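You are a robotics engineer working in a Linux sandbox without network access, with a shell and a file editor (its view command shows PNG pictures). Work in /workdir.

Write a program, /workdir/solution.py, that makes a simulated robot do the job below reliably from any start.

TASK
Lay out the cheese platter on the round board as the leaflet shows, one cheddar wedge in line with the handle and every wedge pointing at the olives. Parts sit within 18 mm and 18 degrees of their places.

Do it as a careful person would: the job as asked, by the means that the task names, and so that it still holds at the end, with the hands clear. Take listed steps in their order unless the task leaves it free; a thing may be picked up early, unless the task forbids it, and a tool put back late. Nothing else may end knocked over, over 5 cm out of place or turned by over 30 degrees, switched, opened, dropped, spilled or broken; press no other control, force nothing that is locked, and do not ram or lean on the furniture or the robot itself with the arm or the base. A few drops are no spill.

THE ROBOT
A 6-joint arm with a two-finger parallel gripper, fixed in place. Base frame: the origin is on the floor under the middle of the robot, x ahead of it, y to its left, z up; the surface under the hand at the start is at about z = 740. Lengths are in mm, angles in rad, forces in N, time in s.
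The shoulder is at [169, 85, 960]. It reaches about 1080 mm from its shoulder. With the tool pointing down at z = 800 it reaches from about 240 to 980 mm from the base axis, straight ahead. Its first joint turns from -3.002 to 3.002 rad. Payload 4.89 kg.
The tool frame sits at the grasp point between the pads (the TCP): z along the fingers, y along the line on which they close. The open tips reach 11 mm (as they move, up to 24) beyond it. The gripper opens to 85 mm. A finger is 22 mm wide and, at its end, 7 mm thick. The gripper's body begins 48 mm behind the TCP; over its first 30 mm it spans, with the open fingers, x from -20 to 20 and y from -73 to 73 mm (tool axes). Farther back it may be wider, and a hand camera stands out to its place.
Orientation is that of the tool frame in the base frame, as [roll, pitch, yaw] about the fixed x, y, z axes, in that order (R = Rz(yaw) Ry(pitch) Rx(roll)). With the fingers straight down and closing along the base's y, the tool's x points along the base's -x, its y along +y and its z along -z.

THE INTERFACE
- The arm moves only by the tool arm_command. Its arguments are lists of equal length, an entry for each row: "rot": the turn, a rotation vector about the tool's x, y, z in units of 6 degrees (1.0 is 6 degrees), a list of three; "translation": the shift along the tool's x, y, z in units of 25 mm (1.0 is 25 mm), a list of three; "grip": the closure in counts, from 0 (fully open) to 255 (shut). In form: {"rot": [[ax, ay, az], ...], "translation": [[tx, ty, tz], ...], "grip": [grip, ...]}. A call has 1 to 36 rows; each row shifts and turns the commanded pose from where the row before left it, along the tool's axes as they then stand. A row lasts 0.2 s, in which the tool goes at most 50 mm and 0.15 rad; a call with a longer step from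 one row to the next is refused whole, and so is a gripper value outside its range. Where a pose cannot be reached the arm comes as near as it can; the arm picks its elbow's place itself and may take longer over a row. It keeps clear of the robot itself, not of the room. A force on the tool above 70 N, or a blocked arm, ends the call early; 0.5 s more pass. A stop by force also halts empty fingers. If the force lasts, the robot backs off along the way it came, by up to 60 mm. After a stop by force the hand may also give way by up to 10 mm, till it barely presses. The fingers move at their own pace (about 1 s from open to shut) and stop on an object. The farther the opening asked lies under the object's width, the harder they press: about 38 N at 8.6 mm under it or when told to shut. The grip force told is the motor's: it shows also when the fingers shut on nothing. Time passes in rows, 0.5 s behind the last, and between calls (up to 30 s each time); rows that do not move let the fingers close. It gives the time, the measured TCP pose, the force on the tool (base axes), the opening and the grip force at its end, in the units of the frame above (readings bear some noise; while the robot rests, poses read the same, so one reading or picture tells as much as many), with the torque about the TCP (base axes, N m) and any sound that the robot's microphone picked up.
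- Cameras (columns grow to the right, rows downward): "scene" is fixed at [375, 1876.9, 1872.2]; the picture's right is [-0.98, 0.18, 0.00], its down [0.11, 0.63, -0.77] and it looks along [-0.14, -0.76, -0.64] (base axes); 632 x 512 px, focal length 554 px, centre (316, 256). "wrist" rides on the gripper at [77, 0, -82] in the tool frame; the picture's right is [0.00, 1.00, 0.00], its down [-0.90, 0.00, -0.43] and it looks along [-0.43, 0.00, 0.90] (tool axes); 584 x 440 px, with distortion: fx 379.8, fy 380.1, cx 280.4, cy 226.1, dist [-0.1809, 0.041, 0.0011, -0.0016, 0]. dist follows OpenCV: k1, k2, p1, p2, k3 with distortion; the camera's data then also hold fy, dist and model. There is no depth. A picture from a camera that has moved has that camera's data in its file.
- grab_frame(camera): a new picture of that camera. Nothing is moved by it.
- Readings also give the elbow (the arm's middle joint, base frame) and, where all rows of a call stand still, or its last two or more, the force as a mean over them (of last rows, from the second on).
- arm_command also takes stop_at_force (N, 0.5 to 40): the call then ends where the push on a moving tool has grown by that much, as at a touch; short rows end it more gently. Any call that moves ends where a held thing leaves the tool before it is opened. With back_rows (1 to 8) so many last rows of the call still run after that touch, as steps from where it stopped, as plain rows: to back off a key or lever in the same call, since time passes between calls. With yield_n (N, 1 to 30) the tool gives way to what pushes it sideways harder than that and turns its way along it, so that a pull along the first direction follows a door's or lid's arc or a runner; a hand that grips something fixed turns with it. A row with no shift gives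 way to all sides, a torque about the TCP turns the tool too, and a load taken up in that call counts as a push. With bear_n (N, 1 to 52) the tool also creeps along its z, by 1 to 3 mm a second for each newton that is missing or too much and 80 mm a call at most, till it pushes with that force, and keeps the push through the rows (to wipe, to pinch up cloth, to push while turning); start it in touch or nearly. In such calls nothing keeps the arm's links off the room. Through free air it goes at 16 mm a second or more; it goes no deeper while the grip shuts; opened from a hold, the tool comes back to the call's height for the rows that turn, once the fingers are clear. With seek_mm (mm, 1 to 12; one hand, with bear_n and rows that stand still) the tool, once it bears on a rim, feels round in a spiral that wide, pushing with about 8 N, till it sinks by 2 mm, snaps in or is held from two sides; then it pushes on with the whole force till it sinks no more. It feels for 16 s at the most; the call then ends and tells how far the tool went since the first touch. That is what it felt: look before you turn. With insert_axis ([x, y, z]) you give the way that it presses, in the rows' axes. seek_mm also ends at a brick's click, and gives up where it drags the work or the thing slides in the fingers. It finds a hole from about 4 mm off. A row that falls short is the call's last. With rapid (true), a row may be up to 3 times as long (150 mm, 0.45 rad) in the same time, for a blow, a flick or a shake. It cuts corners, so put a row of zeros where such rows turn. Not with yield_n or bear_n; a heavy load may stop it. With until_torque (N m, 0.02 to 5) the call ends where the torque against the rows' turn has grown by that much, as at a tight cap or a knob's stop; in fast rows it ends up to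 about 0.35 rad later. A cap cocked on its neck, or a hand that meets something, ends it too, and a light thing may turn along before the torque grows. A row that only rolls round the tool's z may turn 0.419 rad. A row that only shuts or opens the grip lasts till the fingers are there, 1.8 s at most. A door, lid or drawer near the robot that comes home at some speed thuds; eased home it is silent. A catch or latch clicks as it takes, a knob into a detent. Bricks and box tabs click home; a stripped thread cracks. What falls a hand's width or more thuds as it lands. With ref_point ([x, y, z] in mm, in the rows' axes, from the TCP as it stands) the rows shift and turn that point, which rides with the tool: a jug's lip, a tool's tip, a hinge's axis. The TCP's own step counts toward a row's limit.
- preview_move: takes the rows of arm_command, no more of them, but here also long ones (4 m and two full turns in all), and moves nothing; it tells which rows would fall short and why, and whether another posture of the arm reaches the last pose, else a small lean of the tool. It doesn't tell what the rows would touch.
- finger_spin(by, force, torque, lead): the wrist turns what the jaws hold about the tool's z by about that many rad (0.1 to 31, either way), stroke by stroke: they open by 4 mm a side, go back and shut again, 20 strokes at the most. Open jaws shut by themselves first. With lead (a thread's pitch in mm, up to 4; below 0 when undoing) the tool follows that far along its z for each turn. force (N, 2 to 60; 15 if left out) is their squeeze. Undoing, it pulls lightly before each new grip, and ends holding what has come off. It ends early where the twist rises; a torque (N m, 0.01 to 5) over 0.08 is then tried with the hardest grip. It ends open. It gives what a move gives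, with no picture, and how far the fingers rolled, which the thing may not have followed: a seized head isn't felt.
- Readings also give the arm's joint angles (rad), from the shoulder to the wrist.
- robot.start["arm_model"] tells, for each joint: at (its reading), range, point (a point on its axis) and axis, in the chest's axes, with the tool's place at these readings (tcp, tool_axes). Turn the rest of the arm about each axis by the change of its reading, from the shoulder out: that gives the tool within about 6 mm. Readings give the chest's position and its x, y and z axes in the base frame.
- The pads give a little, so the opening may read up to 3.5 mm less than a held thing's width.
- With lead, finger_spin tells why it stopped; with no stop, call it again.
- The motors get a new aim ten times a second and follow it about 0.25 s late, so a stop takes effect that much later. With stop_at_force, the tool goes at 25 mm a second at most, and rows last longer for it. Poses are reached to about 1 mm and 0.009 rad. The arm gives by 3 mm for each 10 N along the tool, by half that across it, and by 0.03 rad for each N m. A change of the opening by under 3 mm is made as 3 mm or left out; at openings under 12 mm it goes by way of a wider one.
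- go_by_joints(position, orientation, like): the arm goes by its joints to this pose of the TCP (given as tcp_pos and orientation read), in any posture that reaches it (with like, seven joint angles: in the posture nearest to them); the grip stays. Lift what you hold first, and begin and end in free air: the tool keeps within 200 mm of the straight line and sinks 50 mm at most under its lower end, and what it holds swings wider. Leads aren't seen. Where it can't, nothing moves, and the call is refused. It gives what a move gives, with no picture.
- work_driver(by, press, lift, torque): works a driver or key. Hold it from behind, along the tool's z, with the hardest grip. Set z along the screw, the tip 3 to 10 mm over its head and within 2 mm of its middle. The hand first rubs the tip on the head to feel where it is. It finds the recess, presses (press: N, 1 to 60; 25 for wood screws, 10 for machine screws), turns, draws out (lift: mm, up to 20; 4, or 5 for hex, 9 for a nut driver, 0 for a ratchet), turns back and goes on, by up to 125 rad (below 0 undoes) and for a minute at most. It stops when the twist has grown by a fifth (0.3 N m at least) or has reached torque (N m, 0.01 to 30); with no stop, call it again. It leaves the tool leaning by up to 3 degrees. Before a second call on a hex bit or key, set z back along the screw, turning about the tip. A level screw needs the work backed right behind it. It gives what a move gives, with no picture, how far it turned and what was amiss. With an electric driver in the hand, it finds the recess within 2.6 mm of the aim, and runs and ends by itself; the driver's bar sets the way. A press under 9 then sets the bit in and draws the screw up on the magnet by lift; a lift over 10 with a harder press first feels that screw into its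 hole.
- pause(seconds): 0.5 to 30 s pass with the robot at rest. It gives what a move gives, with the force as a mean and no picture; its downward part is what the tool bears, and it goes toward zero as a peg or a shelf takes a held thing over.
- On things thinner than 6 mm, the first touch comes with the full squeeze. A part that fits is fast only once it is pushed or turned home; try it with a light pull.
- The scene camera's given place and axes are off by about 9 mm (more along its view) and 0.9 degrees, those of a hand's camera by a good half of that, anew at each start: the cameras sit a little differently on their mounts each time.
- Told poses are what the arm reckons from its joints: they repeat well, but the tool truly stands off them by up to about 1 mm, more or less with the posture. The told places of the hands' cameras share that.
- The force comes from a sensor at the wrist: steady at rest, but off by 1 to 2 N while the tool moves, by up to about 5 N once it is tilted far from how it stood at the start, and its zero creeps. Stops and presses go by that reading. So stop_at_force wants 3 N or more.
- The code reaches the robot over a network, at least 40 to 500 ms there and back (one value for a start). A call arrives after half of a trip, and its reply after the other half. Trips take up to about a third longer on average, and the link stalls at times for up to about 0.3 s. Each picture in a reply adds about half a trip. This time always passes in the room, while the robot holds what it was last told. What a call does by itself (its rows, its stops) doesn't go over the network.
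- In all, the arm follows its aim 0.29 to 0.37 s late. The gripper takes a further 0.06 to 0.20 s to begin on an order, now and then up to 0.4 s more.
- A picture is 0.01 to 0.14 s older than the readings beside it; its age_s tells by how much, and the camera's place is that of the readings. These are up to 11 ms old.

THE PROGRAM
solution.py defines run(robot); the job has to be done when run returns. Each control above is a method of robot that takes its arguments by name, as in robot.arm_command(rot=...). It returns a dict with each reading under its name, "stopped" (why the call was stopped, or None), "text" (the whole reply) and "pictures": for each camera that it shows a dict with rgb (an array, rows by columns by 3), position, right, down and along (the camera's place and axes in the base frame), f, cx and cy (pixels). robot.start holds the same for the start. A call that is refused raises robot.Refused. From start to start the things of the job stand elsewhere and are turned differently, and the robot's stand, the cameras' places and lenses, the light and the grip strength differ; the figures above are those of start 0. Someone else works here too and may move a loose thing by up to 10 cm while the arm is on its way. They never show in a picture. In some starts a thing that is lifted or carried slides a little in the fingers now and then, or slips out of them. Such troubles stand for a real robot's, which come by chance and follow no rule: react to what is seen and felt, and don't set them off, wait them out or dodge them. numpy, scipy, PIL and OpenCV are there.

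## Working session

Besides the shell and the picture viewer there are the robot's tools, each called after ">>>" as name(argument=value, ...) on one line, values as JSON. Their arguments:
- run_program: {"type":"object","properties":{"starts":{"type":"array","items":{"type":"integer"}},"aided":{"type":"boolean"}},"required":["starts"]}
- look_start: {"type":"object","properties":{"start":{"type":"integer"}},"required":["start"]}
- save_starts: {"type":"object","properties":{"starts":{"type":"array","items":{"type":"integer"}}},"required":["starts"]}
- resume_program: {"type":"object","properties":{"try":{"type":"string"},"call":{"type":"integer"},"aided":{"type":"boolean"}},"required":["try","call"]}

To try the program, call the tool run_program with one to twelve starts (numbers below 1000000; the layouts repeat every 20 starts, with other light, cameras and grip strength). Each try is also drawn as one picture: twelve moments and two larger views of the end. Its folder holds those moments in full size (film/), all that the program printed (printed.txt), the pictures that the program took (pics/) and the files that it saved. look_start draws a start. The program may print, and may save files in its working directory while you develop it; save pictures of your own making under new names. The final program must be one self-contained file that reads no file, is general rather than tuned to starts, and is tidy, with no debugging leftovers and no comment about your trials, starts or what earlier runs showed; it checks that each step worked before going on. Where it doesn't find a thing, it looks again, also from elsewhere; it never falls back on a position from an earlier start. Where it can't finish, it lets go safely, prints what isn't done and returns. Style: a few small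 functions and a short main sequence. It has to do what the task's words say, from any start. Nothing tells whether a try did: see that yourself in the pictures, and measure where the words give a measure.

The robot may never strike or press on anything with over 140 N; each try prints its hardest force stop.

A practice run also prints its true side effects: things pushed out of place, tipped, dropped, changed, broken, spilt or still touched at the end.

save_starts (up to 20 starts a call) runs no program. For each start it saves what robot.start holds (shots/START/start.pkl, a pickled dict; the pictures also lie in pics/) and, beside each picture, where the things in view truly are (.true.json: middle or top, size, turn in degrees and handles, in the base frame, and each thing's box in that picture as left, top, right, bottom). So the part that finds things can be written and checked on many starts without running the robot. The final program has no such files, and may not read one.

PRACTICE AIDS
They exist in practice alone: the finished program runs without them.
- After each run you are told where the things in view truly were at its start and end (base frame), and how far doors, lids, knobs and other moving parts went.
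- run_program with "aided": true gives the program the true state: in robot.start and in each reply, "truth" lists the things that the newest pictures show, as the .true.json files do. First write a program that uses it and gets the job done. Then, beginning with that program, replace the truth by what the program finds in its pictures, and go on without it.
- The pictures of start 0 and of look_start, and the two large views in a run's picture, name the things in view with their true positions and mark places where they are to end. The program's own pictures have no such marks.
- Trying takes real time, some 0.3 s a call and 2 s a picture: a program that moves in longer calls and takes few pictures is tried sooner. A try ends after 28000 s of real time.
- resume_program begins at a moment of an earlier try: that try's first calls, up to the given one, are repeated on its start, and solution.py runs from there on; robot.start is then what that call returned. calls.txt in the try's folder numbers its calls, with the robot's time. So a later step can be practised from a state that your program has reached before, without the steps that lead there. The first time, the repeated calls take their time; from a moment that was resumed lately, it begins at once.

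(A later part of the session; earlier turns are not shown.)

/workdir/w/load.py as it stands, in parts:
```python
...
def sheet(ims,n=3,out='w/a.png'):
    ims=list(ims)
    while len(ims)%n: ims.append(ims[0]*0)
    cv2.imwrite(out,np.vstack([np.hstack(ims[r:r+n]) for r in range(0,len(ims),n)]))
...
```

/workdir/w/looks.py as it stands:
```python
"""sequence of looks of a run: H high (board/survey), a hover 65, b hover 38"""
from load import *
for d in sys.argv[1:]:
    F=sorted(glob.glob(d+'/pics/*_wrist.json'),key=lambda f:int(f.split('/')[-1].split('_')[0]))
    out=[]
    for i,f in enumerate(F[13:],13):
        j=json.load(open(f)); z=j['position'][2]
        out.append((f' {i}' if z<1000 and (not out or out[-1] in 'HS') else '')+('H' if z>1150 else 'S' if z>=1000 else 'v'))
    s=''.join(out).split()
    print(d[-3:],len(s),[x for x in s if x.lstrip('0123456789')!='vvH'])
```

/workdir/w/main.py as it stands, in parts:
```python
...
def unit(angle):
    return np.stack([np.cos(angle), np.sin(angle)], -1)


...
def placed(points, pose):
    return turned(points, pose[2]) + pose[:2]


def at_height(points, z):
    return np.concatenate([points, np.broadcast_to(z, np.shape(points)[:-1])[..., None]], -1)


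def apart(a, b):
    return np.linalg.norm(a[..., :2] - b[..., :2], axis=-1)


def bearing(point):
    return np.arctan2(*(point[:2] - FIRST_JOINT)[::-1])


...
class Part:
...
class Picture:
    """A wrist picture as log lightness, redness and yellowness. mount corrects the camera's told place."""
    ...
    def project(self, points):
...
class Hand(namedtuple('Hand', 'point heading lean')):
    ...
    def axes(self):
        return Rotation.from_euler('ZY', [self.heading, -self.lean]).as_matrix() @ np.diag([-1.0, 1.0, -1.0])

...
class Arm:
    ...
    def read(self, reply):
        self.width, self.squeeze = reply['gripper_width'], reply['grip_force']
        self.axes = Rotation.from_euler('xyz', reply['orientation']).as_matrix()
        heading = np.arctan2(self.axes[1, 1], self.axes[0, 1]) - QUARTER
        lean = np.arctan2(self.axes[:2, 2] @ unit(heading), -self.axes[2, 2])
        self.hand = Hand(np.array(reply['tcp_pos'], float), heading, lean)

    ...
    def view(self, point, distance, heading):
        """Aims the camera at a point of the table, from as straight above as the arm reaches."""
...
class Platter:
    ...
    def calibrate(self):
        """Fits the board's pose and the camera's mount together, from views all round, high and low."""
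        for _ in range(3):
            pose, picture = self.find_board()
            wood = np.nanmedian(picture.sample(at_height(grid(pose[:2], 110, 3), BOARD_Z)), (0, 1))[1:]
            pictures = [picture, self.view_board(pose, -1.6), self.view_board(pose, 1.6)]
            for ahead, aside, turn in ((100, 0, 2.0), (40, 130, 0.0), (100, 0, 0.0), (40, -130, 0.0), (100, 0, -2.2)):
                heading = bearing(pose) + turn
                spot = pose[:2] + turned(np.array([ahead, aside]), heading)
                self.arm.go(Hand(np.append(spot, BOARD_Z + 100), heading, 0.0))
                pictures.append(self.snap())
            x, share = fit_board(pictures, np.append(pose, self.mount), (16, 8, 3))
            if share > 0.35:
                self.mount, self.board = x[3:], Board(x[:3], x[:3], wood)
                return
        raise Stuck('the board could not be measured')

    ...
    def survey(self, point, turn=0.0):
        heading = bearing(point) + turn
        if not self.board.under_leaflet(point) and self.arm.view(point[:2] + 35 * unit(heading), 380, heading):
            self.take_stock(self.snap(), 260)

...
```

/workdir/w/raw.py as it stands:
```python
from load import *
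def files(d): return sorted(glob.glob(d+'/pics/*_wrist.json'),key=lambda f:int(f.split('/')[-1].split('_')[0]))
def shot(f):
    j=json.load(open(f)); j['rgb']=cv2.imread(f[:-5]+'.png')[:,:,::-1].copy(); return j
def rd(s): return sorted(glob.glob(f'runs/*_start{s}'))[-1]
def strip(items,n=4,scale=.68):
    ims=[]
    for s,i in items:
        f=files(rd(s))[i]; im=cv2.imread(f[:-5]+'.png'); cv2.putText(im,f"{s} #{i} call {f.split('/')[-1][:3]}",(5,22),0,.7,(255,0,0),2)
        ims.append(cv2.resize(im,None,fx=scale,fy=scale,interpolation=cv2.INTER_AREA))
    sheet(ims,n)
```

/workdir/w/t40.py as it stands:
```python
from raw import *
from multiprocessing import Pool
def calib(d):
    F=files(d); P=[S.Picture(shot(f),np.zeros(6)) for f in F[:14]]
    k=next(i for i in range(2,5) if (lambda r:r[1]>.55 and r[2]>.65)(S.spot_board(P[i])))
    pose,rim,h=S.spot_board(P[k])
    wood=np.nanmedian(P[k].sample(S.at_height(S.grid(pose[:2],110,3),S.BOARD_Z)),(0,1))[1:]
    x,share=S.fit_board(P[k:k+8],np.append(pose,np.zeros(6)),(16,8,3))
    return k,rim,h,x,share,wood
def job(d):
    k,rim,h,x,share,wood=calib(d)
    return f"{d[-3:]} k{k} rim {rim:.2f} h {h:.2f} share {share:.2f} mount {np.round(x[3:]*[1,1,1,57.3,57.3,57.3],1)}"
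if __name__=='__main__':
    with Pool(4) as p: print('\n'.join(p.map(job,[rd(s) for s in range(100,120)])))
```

```bash
cd /workdir && export OMP_NUM_THREADS=1 OPENBLAS_NUM_THREADS=1 && sed -i 's/self.mount), (16, 8, 3))/self.mount), (16, 16, 8, 5, 3))/' w/main.py && cat > w/t47.py <<'E'
from t40 import *
class Rb:
    start=dict(gripper_width=85,grip_force=0,orientation=[np.pi,0,np.pi],tcp_pos=[400,0,1100])
D=pickle.load(open('w/trays.pkl','rb'))
def cam(j,hand,m):
    A=hand.axes; j=dict(j,rgb=np.zeros((4,4,3),np.uint8),position=hand.point+A@[77,0,-82],right=A@[0,1,0],down=A@[-.9026,0,-.4305],along=A@[-.4305,0,.9026]); return S.Picture(j,m)
for off,dist,ax,side in [(35,380,0,330),(25,380,0,330),(15,380,0,330),(5,380,0,330),(15,380,-20,330),(15,380,0,350),(25,380,0,350),(20,400,0,330)]:
    M=[]
    for s,x,parts,j in D:
        arm=S.Arm(Rb()); pics=[]; arm.go=lambda h:pics.append(cam(j,h,x[3:]))
        for sd in (side,-side):
            pt=S.placed(np.array([ax,sd]),x[:3]); h=S.bearing(pt); arm.view(pt+off*S.unit(h),dist,h)
        def margin(p,q):
            u,v=p.project(S.at_height(q.edge,768.)).T
            return min((275-abs(u-292)).min(),(v-15).min(),(np.where(abs(u-275)<120,420,275)-v).min(),255-S.apart(q.pose,p.centre))
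        M.append(min((max(margin(p,S.Part(*a)) for p in pics),a[0]) for a in parts))
    print(off,dist,ax,side,[(round(m),n[:3]) for m,n in sorted(M)[:8]])
E
python w/t47.py
```

```text
35 380 0 330 [(-11, 'bar'), (-10, 'bar'), (-1, 'bar'), (1, 'bar'), (2, 'bar'), (6, 'bar'), (6, 'bar'), (9, 'ham')]
25 380 0 330 [(0, 'bar'), (2, 'bar'), (11, 'bar'), (11, 'bar'), (14, 'che'), (16, 'bar'), (17, 'bar'), (18, 'ham')]
15 380 0 330 [(5, 'che'), (11, 'bar'), (14, 'bar'), (15, 'che'), (21, 'che'), (21, 'bar'), (22, 'che'), (23, 'bar')]
5 380 0 330 [(-5, 'che'), (4, 'che'), (12, 'che'), (13, 'che'), (15, 'hon'), (21, 'bar'), (22, 'hon'), (23, 'che')]
15 380 -20 330 [(-11, 'che'), (-5, 'che'), (2, 'hon'), (5, 'che'), (6, 'che'), (9, 'che'), (9, 'hon'), (11, 'hon')]
15 380 0 350 [(-14, 'hon'), (-5, 'bar'), (-4, 'bar'), (5, 'bar'), (6, 'bar'), (8, 'hon'), (9, 'bar'), (11, 'bar')]
25 380 0 350 [(-16, 'bar'), (-15, 'bar'), (-7, 'bar'), (-5, 'bar'), (-4, 'hon'), (-4, 'bar'), (-1, 'bar'), (-1, 'bar')]
20 400 0 330 [(15, 'che'), (16, 'bar'), (19, 'bar'), (23, 'che'), (26, 'bar'), (28, 'bar'), (29, 'che'), (30, 'che')]
```

```bash
cd /workdir && export OMP_NUM_THREADS=1 OPENBLAS_NUM_THREADS=1 && sed -i 's/self.arm.view(point\[:2\] + 35 \* unit(heading), 380, heading)/self.arm.view(point[:2] + 18 * unit(heading), 390, heading)/' w/main.py && diff w/main.py solution.py; awk 'length>120' w/main.py; cat > w/t48.py <<'E'
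from raw import *
D=pickle.load(open('w/trays.pkl','rb')); ims=[]
for s,x,parts,j in D:
    F=files(rd(s)); a,b=np.meshgrid(np.arange(170,-140,-.8),np.arange(215,440,.8)); W=S.at_height(S.placed(np.dstack([b,-a]),x[:3]),741.)
    best=None
    for f in F[0:10]:
        p=S.Picture(shot(f),x[3:]); px=p.project(W).astype(np.float32); u,v=px[...,0],px[...,1]
        ok=(abs(u-292)<290)&(v>0)&(v<np.where(abs(u-275)<130,438,300))&((W-p.place)@p.axes[2]>100)
        sc=ok.mean()-(p.place[2]-741)/5000
        if best is None or sc>best[0]: best=(sc,cv2.remap(p.shot['rgb'][:,:,::-1].copy(),px,None,cv2.INTER_CUBIC))
    im=best[1]; cv2.putText(im,str(s),(5,20),0,.6,(255,0,0),2); ims.append(im)
sheet(ims,4)
E
python w/t48.py
```

```text
252,253c252,253
< def board_in_plane(picture, z, step=3.0):
<     """The board's rough pose if it lies at that height, and how much of its rim and of its handle shows."""
---
> def spot_board(picture, step=3.0):
>     """The board's rough pose, and how much of its rim and of its handle shows."""
255c255
<     tint = cv2.GaussianBlur(picture.board_tint(at_height(cells, z)), (5, 5), 1.2)
---
>     tint = cv2.GaussianBlur(picture.board_tint(at_height(cells, BOARD_Z - 4)), (5, 5), 1.2)
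273,277d272
< def spot_board(picture):
<     """The best of several heights, as the camera may sit nearer or farther than told."""
<     return max((board_in_plane(picture, BOARD_Z + off) for off in (-16, -4, 8, 20)), key=lambda found: found[1])
< 
< 
414c409
<     if rigour < 1 or (part.shape is UPRIGHT['brie'] and part.fit > 0.53):       # its white merges with a glaring tray
---
>     if rigour < 1:
711c706
<             x, share = fit_board(pictures, np.append(pose, self.mount), (16, 16, 8, 5, 3))
---
>             x, share = fit_board(pictures, np.append(pose, self.mount), (16, 8, 3))
743c738
<         if not self.board.under_leaflet(point) and self.arm.view(point[:2] + 18 * unit(heading), 390, heading):
---
>         if not self.board.under_leaflet(point) and self.arm.view(point[:2] + 35 * unit(heading), 380, heading):
```

View /workdir/w/a.png

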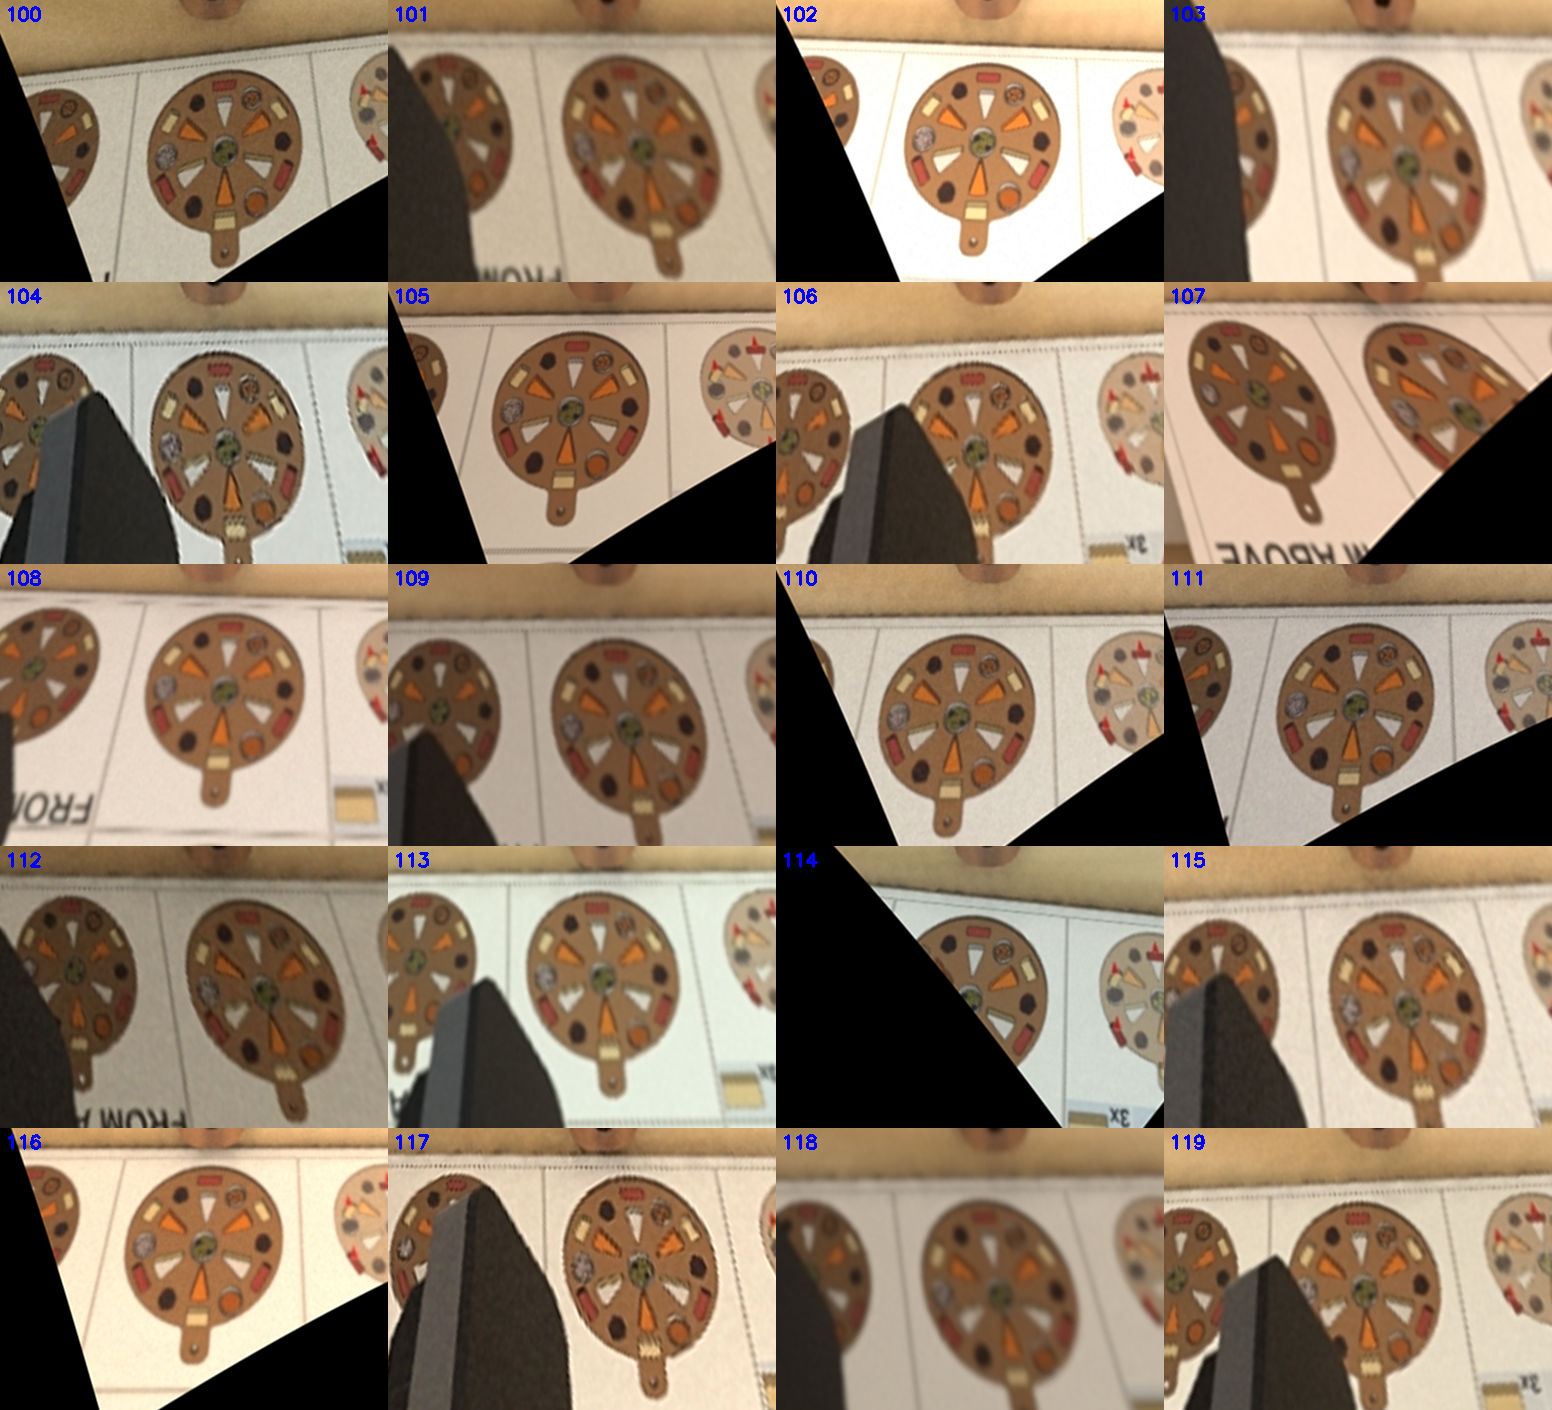

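```bash
cd /workdir && cp w/main.py solution.py && python -c "import ast;ast.parse(open('solution.py').read())" && md5sum solution.py
```

```text
967189696e511cd72dd6767b9e5bb8a4  solution.py
```

>>> run_program(starts=[1200,2301,3402,4503,5604,6705,7806,8907,9008,10109])

```text
start 1200: the program ran to its end; ended at 580 s after 289 calls; force stops 0; side effects: none; picture: runs/044_start1200/film.png
truly, at the start (base frame, mm): round board middle [664.0, -240.0, 748.0], turned -135.0 degrees; small olive bowl middle [488.0, -520.0, 761.0], turned -137.0 degrees; thick cheddar wedge middle [980.0, -3.0, 754.0], turned -52.0 degrees; thick brie wedge middle [920.0, 75.0, 755.0], turned -49.0 degrees; cranberry cheese bar middle [862.0, 150.0, 753.0], turned -137.0 degrees; ham roll middle [394.0, -310.0, 753.0], turned -140.0 degrees; honey pot middle [501.0, -425.0, 758.0], turned -137.0 degrees; salami rose middle [444.0, -364.0, 756.0], turned -137.0 degrees; thick cheddar wedge middle [922.0, -48.0, 754.0], turned -48.0 degrees; thick brie wedge middle [862.0, 30.0, 755.0], turned -52.0 degrees; cranberry cheese bar middle [804.0, 105.0, 753.0], turned -141.0 degrees; ham roll middle [340.0, -360.0, 753.0], turned -137.0 degrees; almond pot middle [438.0, -466.0, 758.0], turned -137.0 degrees; salami rose middle [390.0, -414.0, 756.0], turned -87.0 degrees; thick cheddar wedge middle [863.0, -93.0, 754.0], turned -44.0 degrees; thick brie wedge middle [803.0, -16.0, 755.0], turned -55.0 degrees
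truly, at the end (base frame, mm): round board middle [664.0, -240.0, 748.0], turned -135.0 degrees; small olive bowl middle [645.0, -220.0, 773.0], turned -108.0 degrees; thick cheddar wedge middle [571.0, -240.0, 766.0], turned -165.0 degrees; thick brie wedge middle [626.0, -293.0, 767.0], turned -104.0 degrees; cranberry cheese bar middle [744.0, -319.0, 765.0], turned -45.0 degrees; ham roll middle [609.0, -355.0, 765.0], turned -105.0 degrees; honey pot middle [765.0, -252.0, 770.0], turned -151.0 degrees; salami rose middle [526.0, -185.0, 768.0], turned -166.0 degrees; thick cheddar wedge middle [668.0, -141.0, 766.0], turned 75.0 degrees; thick brie wedge middle [592.0, -164.0, 767.0], turned 136.0 degrees; cranberry cheese bar middle [682.0, -83.0, 765.0], turned 75.0 degrees; ham roll middle [549.0, -121.0, 765.0], turned -45.0 degrees; almond pot middle [613.0, -100.0, 770.0], turned -45.0 degrees; salami rose middle [678.0, -339.0, 768.0], turned -26.0 degrees; thick cheddar wedge middle [700.0, -275.0, 766.0], turned -44.0 degrees; thick brie wedge middle [719.0, -200.0, 767.0], turned 16.0 degrees
The platter is laid out.

start 2301: the program ran to its end; ended at 599 s after 295 calls; force stops 0; side effects: none; picture: runs/044_start2301/film.png
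truly, at the start (base frame, mm): round board middle [700.0, -134.0, 748.0], turned -135.0 degrees; small olive bowl middle [534.0, -416.0, 761.0], turned -138.0 degrees; thick cheddar wedge middle [1014.0, 98.0, 754.0], turned -51.0 degrees; thick brie wedge middle [952.0, 174.0, 755.0], turned -48.0 degrees; cranberry cheese bar middle [892.0, 248.0, 753.0], turned -136.0 degrees; ham roll middle [445.0, -204.0, 753.0], turned -141.0 degrees; honey pot middle [549.0, -321.0, 758.0], turned -138.0 degrees; salami rose middle [494.0, -259.0, 756.0], turned -138.0 degrees; thick cheddar wedge middle [956.0, 51.0, 754.0], turned -47.0 degrees; thick brie wedge middle [895.0, 127.0, 755.0], turned -51.0 degrees; cranberry cheese bar middle [835.0, 201.0, 753.0], turned -140.0 degrees; ham roll middle [389.0, -253.0, 753.0], turned -138.0 degrees; almond pot middle [486.0, -361.0, 758.0], turned -138.0 degrees; salami rose middle [439.0, -308.0, 756.0], turned -88.0 degrees; thick cheddar wedge middle [899.0, 4.0, 754.0], turned -43.0 degrees; thick brie wedge middle [837.0, 81.0, 755.0], turned -54.0 degrees
truly, at the end (base frame, mm): round board middle [700.0, -134.0, 748.0], turned -135.0 degrees; small olive bowl middle [680.0, -113.0, 773.0], turned -108.0 degrees; thick cheddar wedge middle [606.0, -134.0, 766.0], turned -164.0 degrees; thick brie wedge middle [627.0, -59.0, 767.0], turned 136.0 degrees; cranberry cheese bar middle [781.0, -212.0, 765.0], turned -45.0 degrees; ham roll middle [580.0, -13.0, 765.0], turned 135.0 degrees; honey pot middle [801.0, -145.0, 770.0], turned 131.0 degrees; salami rose middle [560.0, -81.0, 768.0], turned -108.0 degrees; thick cheddar wedge middle [701.0, -39.0, 766.0], turned 75.0 degrees; thick brie wedge middle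 [663.0, -186.0, 767.0], turned -105.0 degrees; cranberry cheese bar middle [545.0, -149.0, 765.0], turned -165.0 degrees; ham roll middle [644.0, -250.0, 765.0], turned -105.0 degrees; almond pot middle [650.0, 7.0, 770.0], turned -48.0 degrees; salami rose middle [713.0, -233.0, 768.0], turned -28.0 degrees; thick cheddar wedge middle [736.0, -167.0, 766.0], turned -44.0 degrees; thick brie wedge middle [755.0, -94.0, 767.0], turned 15.0 degrees
The platter is laid out.

start 3402: the program ran to its end; ended at 643 s after 289 calls; force stops 0; side effects: none; picture: runs/044_start3402/film.png
truly, at the start (base frame, mm): round board middle [700.0, -205.0, 748.0], turned -135.0 degrees; small olive bowl middle [518.0, -484.0, 761.0], turned -134.0 degrees; thick cheddar wedge middle [1027.0, 25.0, 754.0], turned -50.0 degrees; thick brie wedge middle [965.0, 100.0, 755.0], turned -47.0 degrees; cranberry cheese bar middle [904.0, 173.0, 753.0], turned -135.0 degrees; ham roll middle [413.0, -279.0, 753.0], turned -137.0 degrees; honey pot middle [525.0, -388.0, 758.0], turned -134.0 degrees; salami rose middle [466.0, -331.0, 756.0], turned -134.0 degrees; thick cheddar wedge middle [971.0, -23.0, 754.0], turned -46.0 degrees; thick brie wedge middle [908.0, 53.0, 755.0], turned -50.0 degrees; cranberry cheese bar middle [847.0, 126.0, 753.0], turned -139.0 degrees; ham roll middle [361.0, -332.0, 753.0], turned -134.0 degrees; almond pot middle [465.0, -433.0, 758.0], turned -134.0 degrees; salami rose middle [414.0, -384.0, 756.0], turned -84.0 degrees; thick cheddar wedge middle [914.0, -70.0, 754.0], turned -42.0 degrees; thick brie wedge middle [851.0, 5.0, 755.0], turned -53.0 degrees
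truly, at the end (base frame, mm): round board middle [700.0, -205.0, 748.0], turned -135.0 degrees; small olive bowl middle [680.0, -184.0, 773.0], turned -105.0 degrees; thick cheddar wedge middle [606.0, -205.0, 766.0], turned -165.0 degrees; thick brie wedge middle [661.0, -257.0, 767.0], turned -103.0 degrees; cranberry cheese bar middle [778.0, -285.0, 765.0], turned -45.0 degrees; ham roll middle [582.0, -87.0, 765.0], turned -45.0 degrees; honey pot middle [801.0, -218.0, 770.0], turned -149.0 degrees; salami rose middle [559.0, -153.0, 768.0], turned -90.0 degrees; thick cheddar wedge middle [700.0, -111.0, 766.0], turned 76.0 degrees; thick brie wedge middle [625.0, -131.0, 767.0], turned 134.0 degrees; cranberry cheese bar middle [545.0, -221.0, 765.0], turned -165.0 degrees; ham roll middle [644.0, -320.0, 765.0], turned -105.0 degrees; almond pot middle [648.0, -66.0, 770.0], turned -42.0 degrees; salami rose middle [713.0, -305.0, 768.0], turned -24.0 degrees; thick cheddar wedge middle [735.0, -239.0, 766.0], turned -44.0 degrees; thick brie wedge middle [754.0, -165.0, 767.0], turned 15.0 degrees
The platter is laid out.

start 4503: the program ran to its end; ended at 639 s after 298 calls; force stops 0; side effects: none; picture: runs/044_start4503/film.png
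truly, at the start (base frame, mm): round board middle [770.0, -205.0, 748.0], turned -135.0 degrees; small olive bowl middle [585.0, -491.0, 761.0], turned -133.0 degrees; thick cheddar wedge middle [1085.0, 58.0, 754.0], turned -43.0 degrees; thick brie wedge middle [1013.0, 124.0, 755.0], turned -40.0 degrees; cranberry cheese bar middle [943.0, 189.0, 753.0], turned -128.0 degrees; ham roll middle [475.0, -289.0, 753.0], turned -136.0 degrees; honey pot middle [590.0, -395.0, 758.0], turned -133.0 degrees; salami rose middle [529.0, -339.0, 756.0], turned -133.0 degrees; thick cheddar wedge middle [1035.0, 3.0, 754.0], turned -39.0 degrees; thick brie wedge middle [963.0, 70.0, 755.0], turned -43.0 degrees; cranberry cheese bar middle [893.0, 134.0, 753.0], turned -132.0 degrees; ham roll middle [425.0, -343.0, 753.0], turned -133.0 degrees; almond pot middle [531.0, -441.0, 758.0], turned -133.0 degrees; salami rose middle [479.0, -393.0, 756.0], turned -83.0 degrees; thick cheddar wedge middle [985.0, -51.0, 754.0], turned -35.0 degrees; thick brie wedge middle [913.0, 15.0, 755.0], turned -46.0 degrees
truly, at the end (base frame, mm): round board middle [770.0, -205.0, 748.0], turned -135.0 degrees; small olive bowl middle [748.0, -185.0, 773.0], turned -103.0 degrees; thick cheddar wedge middle [671.0, -205.0, 766.0], turned -162.0 degrees; thick brie wedge middle [694.0, -130.0, 767.0], turned 135.0 degrees; cranberry cheese bar middle [614.0, -221.0, 765.0], turned -165.0 degrees; ham roll middle [649.0, -85.0, 765.0], turned -45.0 degrees; honey pot middle [869.0, -218.0, 770.0], turned -133.0 degrees; salami rose middle [781.0, -305.0, 768.0], turned -87.0 degrees; thick cheddar wedge middle [769.0, -110.0, 766.0], turned 75.0 degrees; thick brie wedge middle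 [729.0, -259.0, 767.0], turned -108.0 degrees; cranberry cheese bar middle [849.0, -284.0, 765.0], turned -45.0 degrees; ham roll middle [712.0, -319.0, 765.0], turned -105.0 degrees; almond pot middle [716.0, -65.0, 770.0], turned -41.0 degrees; salami rose middle [629.0, -153.0, 768.0], turned -127.0 degrees; thick cheddar wedge middle [804.0, -239.0, 766.0], turned -46.0 degrees; thick brie wedge middle [823.0, -164.0, 767.0], turned 13.0 degrees
The platter is laid out.

start 5604: the program ran to its end; ended at 589 s after 290 calls; force stops 0; side effects: none; picture: runs/044_start5604/film.png
truly, at the start (base frame, mm): round board middle [629.0, -205.0, 748.0], turned -135.0 degrees; small olive bowl middle [460.0, -481.0, 761.0], turned -133.0 degrees; thick cheddar wedge middle [948.0, 51.0, 754.0], turned -41.0 degrees; thick brie wedge middle [874.0, 116.0, 755.0], turned -38.0 degrees; cranberry cheese bar middle [803.0, 178.0, 753.0], turned -126.0 degrees; ham roll middle [353.0, -277.0, 753.0], turned -136.0 degrees; honey pot middle [467.0, -385.0, 758.0], turned -133.0 degrees; salami rose middle [407.0, -328.0, 756.0], turned -133.0 degrees; thick cheddar wedge middle [899.0, -5.0, 754.0], turned -37.0 degrees; thick brie wedge middle [826.0, 60.0, 755.0], turned -41.0 degrees; cranberry cheese bar middle [754.0, 122.0, 753.0], turned -130.0 degrees; ham roll middle [302.0, -331.0, 753.0], turned -133.0 degrees; almond pot middle [407.0, -430.0, 758.0], turned -133.0 degrees; salami rose middle [356.0, -382.0, 756.0], turned -83.0 degrees; thick cheddar wedge middle [851.0, -60.0, 754.0], turned -33.0 degrees; thick brie wedge middle [777.0, 4.0, 755.0], turned -44.0 degrees
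truly, at the end (base frame, mm): round board middle [629.0, -205.0, 748.0], turned -135.0 degrees; small olive bowl middle [608.0, -186.0, 773.0], turned -105.0 degrees; thick cheddar wedge middle [536.0, -208.0, 766.0], turned -165.0 degrees; thick brie wedge middle [556.0, -133.0, 767.0], turned 135.0 degrees; cranberry cheese bar middle [709.0, -289.0, 765.0], turned 135.0 degrees; ham roll middle [509.0, -86.0, 765.0], turned -45.0 degrees; honey pot middle [729.0, -218.0, 770.0], turned -134.0 degrees; salami rose middle [486.0, -154.0, 768.0], turned -90.0 degrees; thick cheddar wedge middle [629.0, -113.0, 766.0], turned 74.0 degrees; thick brie wedge middle [590.0, -260.0, 767.0], turned -106.0 degrees; cranberry cheese bar middle [472.0, -223.0, 765.0], turned -165.0 degrees; ham roll middle [572.0, -322.0, 765.0], turned -105.0 degrees; almond pot middle [576.0, -68.0, 770.0], turned -44.0 degrees; salami rose middle [639.0, -308.0, 768.0], turned 6.0 degrees; thick cheddar wedge middle [663.0, -242.0, 766.0], turned -46.0 degrees; thick brie wedge middle [686.0, -167.0, 767.0], turned 16.0 degrees
The platter is laid out.

start 6705: the program ran to its end; ended at 608 s after 296 calls; force stops 0; side effects: none; picture: runs/044_start6705/film.png
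truly, at the start (base frame, mm): round board middle [664.0, -240.0, 748.0], turned -135.0 degrees; small olive bowl middle [484.0, -521.0, 761.0], turned -136.0 degrees; thick cheddar wedge middle [991.0, -12.0, 754.0], turned -54.0 degrees; thick brie wedge middle [933.0, 67.0, 755.0], turned -51.0 degrees; cranberry cheese bar middle [878.0, 144.0, 753.0], turned -139.0 degrees; ham roll middle [384.0, -313.0, 753.0], turned -139.0 degrees; salami rose middle [436.0, -366.0, 756.0], turned -136.0 degrees; thick cheddar wedge middle [931.0, -56.0, 754.0], turned -50.0 degrees; thick brie wedge middle [873.0, 24.0, 755.0], turned -54.0 degrees; cranberry cheese bar middle [818.0, 101.0, 753.0], turned -143.0 degrees; ham roll middle [331.0, -365.0, 753.0], turned -136.0 degrees; almond pot middle [433.0, -469.0, 758.0], turned -136.0 degrees; salami rose middle [383.0, -418.0, 756.0], turned -86.0 degrees; thick cheddar wedge middle [871.0, -99.0, 754.0], turned -46.0 degrees; thick brie wedge middle [813.0, -20.0, 755.0], turned -57.0 degrees; cranberry cheese bar middle [758.0, 57.0, 753.0], turned -147.0 degrees
truly, at the end (base frame, mm): round board middle [664.0, -240.0, 748.0], turned -135.0 degrees; small olive bowl middle [644.0, -221.0, 773.0], turned -106.0 degrees; thick cheddar wedge middle [571.0, -241.0, 766.0], turned -165.0 degrees; thick brie wedge middle [626.0, -295.0, 767.0], turned -105.0 degrees; cranberry cheese bar middle [743.0, -321.0, 765.0], turned -45.0 degrees; ham roll middle [546.0, -123.0, 765.0], turned -45.0 degrees; honey pot middle [765.0, -253.0, 770.0], turned -151.0 degrees; salami rose middle [526.0, -187.0, 768.0], turned -165.0 degrees; thick cheddar wedge middle [664.0, -147.0, 766.0], turned 75.0 degrees; thick brie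 wedge middle [587.0, -164.0, 767.0], turned 135.0 degrees; cranberry cheese bar middle [510.0, -258.0, 765.0], turned -165.0 degrees; ham roll middle [609.0, -359.0, 765.0], turned -105.0 degrees; almond pot middle [612.0, -102.0, 770.0], turned -45.0 degrees; salami rose middle [676.0, -342.0, 768.0], turned -25.0 degrees; thick cheddar wedge middle [699.0, -276.0, 766.0], turned -45.0 degrees; thick brie wedge middle [722.0, -201.0, 767.0], turned 15.0 degrees
The platter is laid out.

start 7806: the program ran to its end; ended at 655 s after 307 calls; force stops 0; side effects: none; picture: runs/044_start7806/film.png
truly, at the start (base frame, mm): round board middle [569.0, -193.0, 748.0], turned -135.0 degrees; thick cheddar wedge middle [882.0, 33.0, 754.0], turned -46.0 degrees; thick brie wedge middle [814.0, 104.0, 755.0], turned -43.0 degrees; cranberry cheese bar middle [748.0, 172.0, 753.0], turned -131.0 degrees; thick cheddar wedge middle [829.0, -18.0, 754.0], turned -42.0 degrees; thick brie wedge middle [761.0, 52.0, 755.0], turned -46.0 degrees; cranberry cheese bar middle [695.0, 121.0, 753.0], turned -135.0 degrees; ham roll middle [207.0, -331.0, 753.0], turned -134.0 degrees; almond pot middle [310.0, -432.0, 758.0], turned -134.0 degrees; thick cheddar wedge middle [775.0, -70.0, 754.0], turned -38.0 degrees; thick brie wedge middle [707.0, 1.0, 755.0], turned -49.0 degrees; cranberry cheese bar middle [642.0, 70.0, 753.0], turned -139.0 degrees; cranberry pot middle [267.0, -494.0, 758.0], turned -134.0 degrees; cheese tray middle [762.0, 51.0, 745.0], turned -136.0 degrees
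truly, at the end (base frame, mm): round board middle [569.0, -193.0, 748.0], turned -135.0 degrees; small olive bowl middle [549.0, -172.0, 773.0], turned -89.0 degrees; thick cheddar wedge middle [471.0, -192.0, 766.0], turned -164.0 degrees; thick brie wedge middle [491.0, -116.0, 767.0], turned 136.0 degrees; cranberry cheese bar middle [412.0, -207.0, 765.0], turned -165.0 degrees; ham roll middle [512.0, -307.0, 765.0], turned -105.0 degrees; honey pot middle [667.0, -203.0, 770.0], turned -149.0 degrees; salami rose middle [427.0, -140.0, 768.0], turned -164.0 degrees; thick cheddar wedge middle [568.0, -98.0, 766.0], turned 76.0 degrees; thick brie wedge middle [528.0, -246.0, 767.0], turned -105.0 degrees; cranberry cheese bar middle [647.0, -269.0, 765.0], turned -45.0 degrees; ham roll middle [448.0, -73.0, 765.0], turned -45.0 degrees; almond pot middle [517.0, -52.0, 770.0], turned -41.0 degrees; salami rose middle [580.0, -292.0, 768.0], turned -10.0 degrees; thick cheddar wedge middle [603.0, -226.0, 766.0], turned -45.0 degrees; thick brie wedge middle [625.0, -150.0, 767.0], turned 15.0 degrees
The platter is laid out.

start 8907: the program ran to its end; ended at 623 s after 295 calls; force stops 0; side effects: none; picture: runs/044_start8907/film.png
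truly, at the start (base frame, mm): round board middle [664.0, -169.0, 748.0], turned -135.0 degrees; small olive bowl middle [487.0, -462.0, 761.0], turned -135.0 degrees; thick cheddar wedge middle [993.0, 69.0, 754.0], turned -51.0 degrees; thick brie wedge middle [931.0, 144.0, 755.0], turned -48.0 degrees; cranberry cheese bar middle [871.0, 218.0, 753.0], turned -136.0 degrees; ham roll middle [387.0, -255.0, 753.0], turned -138.0 degrees; honey pot middle [497.0, -367.0, 758.0], turned -135.0 degrees; salami rose middle [439.0, -307.0, 756.0], turned -135.0 degrees; thick cheddar wedge middle [936.0, 22.0, 754.0], turned -47.0 degrees; thick brie wedge middle [874.0, 98.0, 755.0], turned -51.0 degrees; cranberry cheese bar middle [814.0, 171.0, 753.0], turned -140.0 degrees; ham roll middle [334.0, -307.0, 753.0], turned -135.0 degrees; almond pot middle [436.0, -410.0, 758.0], turned -135.0 degrees; salami rose middle [386.0, -359.0, 756.0], turned -85.0 degrees; thick cheddar wedge middle [879.0, -25.0, 754.0], turned -43.0 degrees; thick brie wedge middle [817.0, 51.0, 755.0], turned -54.0 degrees
truly, at the end (base frame, mm): round board middle [664.0, -169.0, 748.0], turned -135.0 degrees; small olive bowl middle [644.0, -149.0, 773.0], turned -106.0 degrees; thick cheddar wedge middle [570.0, -168.0, 766.0], turned -164.0 degrees; thick brie wedge middle [625.0, -223.0, 767.0], turned -104.0 degrees; cranberry cheese bar middle [743.0, -248.0, 765.0], turned -45.0 degrees; ham roll middle [547.0, -51.0, 765.0], turned -45.0 degrees; honey pot middle [763.0, -182.0, 770.0], turned 176.0 degrees; salami rose middle [675.0, -268.0, 768.0], turned -75.0 degrees; thick cheddar wedge middle [665.0, -73.0, 766.0], turned 76.0 degrees; thick brie wedge middle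 [590.0, -92.0, 767.0], turned 136.0 degrees; cranberry cheese bar middle [682.0, -13.0, 765.0], turned -105.0 degrees; ham roll middle [607.0, -285.0, 765.0], turned -105.0 degrees; almond pot middle [613.0, -30.0, 770.0], turned -45.0 degrees; salami rose middle [524.0, -116.0, 768.0], turned -40.0 degrees; thick cheddar wedge middle [699.0, -203.0, 766.0], turned -46.0 degrees; thick brie wedge middle [719.0, -129.0, 767.0], turned 15.0 degrees
The platter is laid out.

start 9008: the program ran to its end; ended at 580 s after 294 calls; force stops 0; side effects: none; picture: runs/044_start9008/film.png
truly, at the start (base frame, mm): round board middle [489.0, 250.0, 748.0], turned -90.0 degrees; small olive bowl middle [562.0, -56.0, 761.0], turned -82.0 degrees; thick cheddar wedge middle [536.0, 654.0, 754.0], turned -2.0 degrees; thick brie wedge middle [438.0, 656.0, 755.0], turned 1.0 degrees; cranberry cheese bar middle [343.0, 659.0, 753.0], turned -87.0 degrees; ham roll middle [335.0, -15.0, 753.0], turned -85.0 degrees; honey pot middle [490.0, 8.0, 758.0], turned -82.0 degrees; salami rose middle [408.0, -4.0, 756.0], turned -82.0 degrees; thick cheddar wedge middle [534.0, 580.0, 754.0], turned 2.0 degrees; thick brie wedge middle [436.0, 582.0, 755.0], turned -2.0 degrees; cranberry cheese bar middle [341.0, 585.0, 753.0], turned -91.0 degrees; ham roll middle [346.0, -88.0, 753.0], turned -82.0 degrees; almond pot middle [489.0, -67.0, 758.0], turned -82.0 degrees; salami rose middle [419.0, -77.0, 756.0], turned -32.0 degrees; thick cheddar wedge middle [532.0, 506.0, 754.0], turned 6.0 degrees; thick brie wedge middle [434.0, 508.0, 755.0], turned -5.0 degrees
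truly, at the end (base frame, mm): round board middle [490.0, 250.0, 748.0], turned -90.0 degrees; small olive bowl middle [461.0, 248.0, 773.0], turned -52.0 degrees; thick cheddar wedge middle [423.0, 181.0, 766.0], turned -121.0 degrees; thick brie wedge middle [499.0, 181.0, 767.0], turned -61.0 degrees; cranberry cheese bar middle [391.0, 129.0, 765.0], turned -120.0 degrees; ham roll middle [319.0, 248.0, 765.0], turned 0.0 degrees; honey pot middle [568.0, 309.0, 770.0], turned -5.0 degrees; salami rose middle [353.0, 187.0, 768.0], turned -111.0 degrees; thick cheddar wedge middle [422.0, 316.0, 766.0], turned 120.0 degrees; thick brie wedge middle [383.0, 247.0, 767.0], turned 179.0 degrees; cranberry cheese bar middle [600.0, 249.0, 765.0], turned 0.0 degrees; ham roll middle [531.0, 128.0, 765.0], turned -60.0 degrees; almond pot middle [353.0, 309.0, 770.0], turned 8.0 degrees; salami rose middle [568.0, 186.0, 768.0], turned 58.0 degrees; thick cheddar wedge middle [538.0, 248.0, 766.0], turned -1.0 degrees; thick brie wedge middle [499.0, 315.0, 767.0], turned 60.0 degrees
The platter is laid out.

start 10109: the program ran to its end; ended at 1315 s after 498 calls; force stops 0; side effects: none; picture: runs/044_start10109/film.png
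truly, at the start (base frame, mm): round board middle [629.0, -134.0, 748.0], turned -135.0 degrees; small olive bowl middle [444.0, -400.0, 761.0], turned -130.0 degrees; thick cheddar wedge middle [956.0, 126.0, 754.0], turned -35.0 degrees; thick brie wedge middle [876.0, 183.0, 755.0], turned -32.0 degrees; cranberry cheese bar middle [798.0, 238.0, 753.0], turned -120.0 degrees; ham roll middle [326.0, -202.0, 753.0], turned -133.0 degrees; honey pot middle [445.0, -304.0, 758.0], turned -130.0 degrees; salami rose middle [382.0, -250.0, 756.0], turned -130.0 degrees; thick cheddar wedge middle [913.0, 66.0, 754.0], turned -31.0 degrees; thick brie wedge middle [833.0, 123.0, 755.0], turned -35.0 degrees; cranberry cheese bar middle [755.0, 178.0, 753.0], turned -124.0 degrees; ham roll middle [278.0, -259.0, 753.0], turned -130.0 degrees; almond pot middle [388.0, -353.0, 758.0], turned -130.0 degrees; salami rose middle [334.0, -307.0, 756.0], turned -80.0 degrees; thick cheddar wedge middle [870.0, 6.0, 754.0], turned -27.0 degrees; thick brie wedge middle [790.0, 63.0, 755.0], turned -38.0 degrees
truly, at the end (base frame, mm): round board middle [629.0, -134.0, 748.0], turned -135.0 degrees; small olive bowl middle [609.0, -114.0, 773.0], turned -101.0 degrees; thick cheddar wedge middle [533.0, -133.0, 766.0], turned -164.0 degrees; thick brie wedge middle [554.0, -57.0, 767.0], turned 135.0 degrees; cranberry cheese bar middle [709.0, -212.0, 784.0], turned -45.0 degrees; ham roll middle [572.0, -248.0, 765.0], turned -105.0 degrees; honey pot middle [730.0, -145.0, 770.0], turned -55.0 degrees; salami rose middle [489.0, -81.0, 768.0], turned -87.0 degrees; thick cheddar wedge middle [629.0, -37.0, 766.0], turned 76.0 degrees; thick brie wedge middle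 [589.0, -186.0, 767.0], turned -103.0 degrees; cranberry cheese bar middle [644.0, 21.0, 765.0], turned -106.0 degrees; ham roll middle [512.0, -15.0, 765.0], turned -45.0 degrees; almond pot middle [579.0, 8.0, 770.0], turned -41.0 degrees; salami rose middle [641.0, -232.0, 768.0], turned -19.0 degrees; thick cheddar wedge middle [665.0, -168.0, 766.0], turned -45.0 degrees; thick brie wedge middle [684.0, -92.0, 767.0], turned 14.0 degrees
Not in place: bar, bar
```

```bash
cd /workdir && export OMP_NUM_THREADS=1 OPENBLAS_NUM_THREADS=1 && md5sum solution.py w/main.py && sed -i 's/print(d\[-3:\]/print(d.split("start")[1]/' w/looks.py && python w/looks.py runs/044_* && python - <<'E'
import sys; sys.path.insert(0,'w')
from raw import *
F=files(rd(10109)); o=''
for i,f in enumerate(F):
    z=json.load(open(f))['position'][2]; c='H' if z>1150 else 'S' if z>=1000 else 'v'
    o+=(f' {i}' if c!=o[-1:] else '')+c
print(o)
E
```

```text
967189696e511cd72dd6767b9e5bb8a4  solution.py
967189696e511cd72dd6767b9e5bb8a4  w/main.py
10109 22 ['SSSSSSSS', '33vHSSSSS', '55vvHS', '74vvHHSSSSSSSSSSSSSSSSS', '95vvHSSSSSSSSSSSSSSSSSSSSSSSSSSSSSSSSSSSSSSSSSS', '140vvHSSSSSSSSSSSSSSSSS', '160vvHHSSSSS']
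1200 19 ['13vH']
2301 20 ['13vH', '27vHS']
3402 19 ['13vH']
4503 20 ['13vH', '30vvHS']
5604 19 ['13vH']
6705 20 ['13vH', '39vHS']
7806 20 ['13vH', '18vvHH']
8907 20 ['13vH', '33vHS']
9008 19 ['13vH', '48vvvvH']
 0S 1HHHH 5vvvvv 10SSSSSSSSSSS 21vv 23H 24vv 26H 27vv 29H 30vv 32H 33v 34H 35SSSSS 40vv 42H 43vv 45H 46vv 48H 49vv 51H 52vv 54H 55vv 57H 58S 59vv 61H 62vv 64H 65vv 67H 68vv 70H 71vv 73H 74vv 76HH 78SSSSSSSSSSSSSSSSS 95vv 97H 98SSSSSSSSSSSSSSSSSSSSSSSSSSSSSSSSSSSSSSSSSS 140vv 142H 143SSSSSSSSSSSSSSSSS 160vv 162HH 164SSSSS 169vv 171H
```

```bash
cd /workdir && export OMP_NUM_THREADS=1 OPENBLAS_NUM_THREADS=1 && python - <<'E'
import sys; sys.path.insert(0,'w')
from raw import *
strip([(10109,i) for i in (10,20,33,73,75,76,77,78,96,97,141,171)],4)
E
```

```text
(no output)
```

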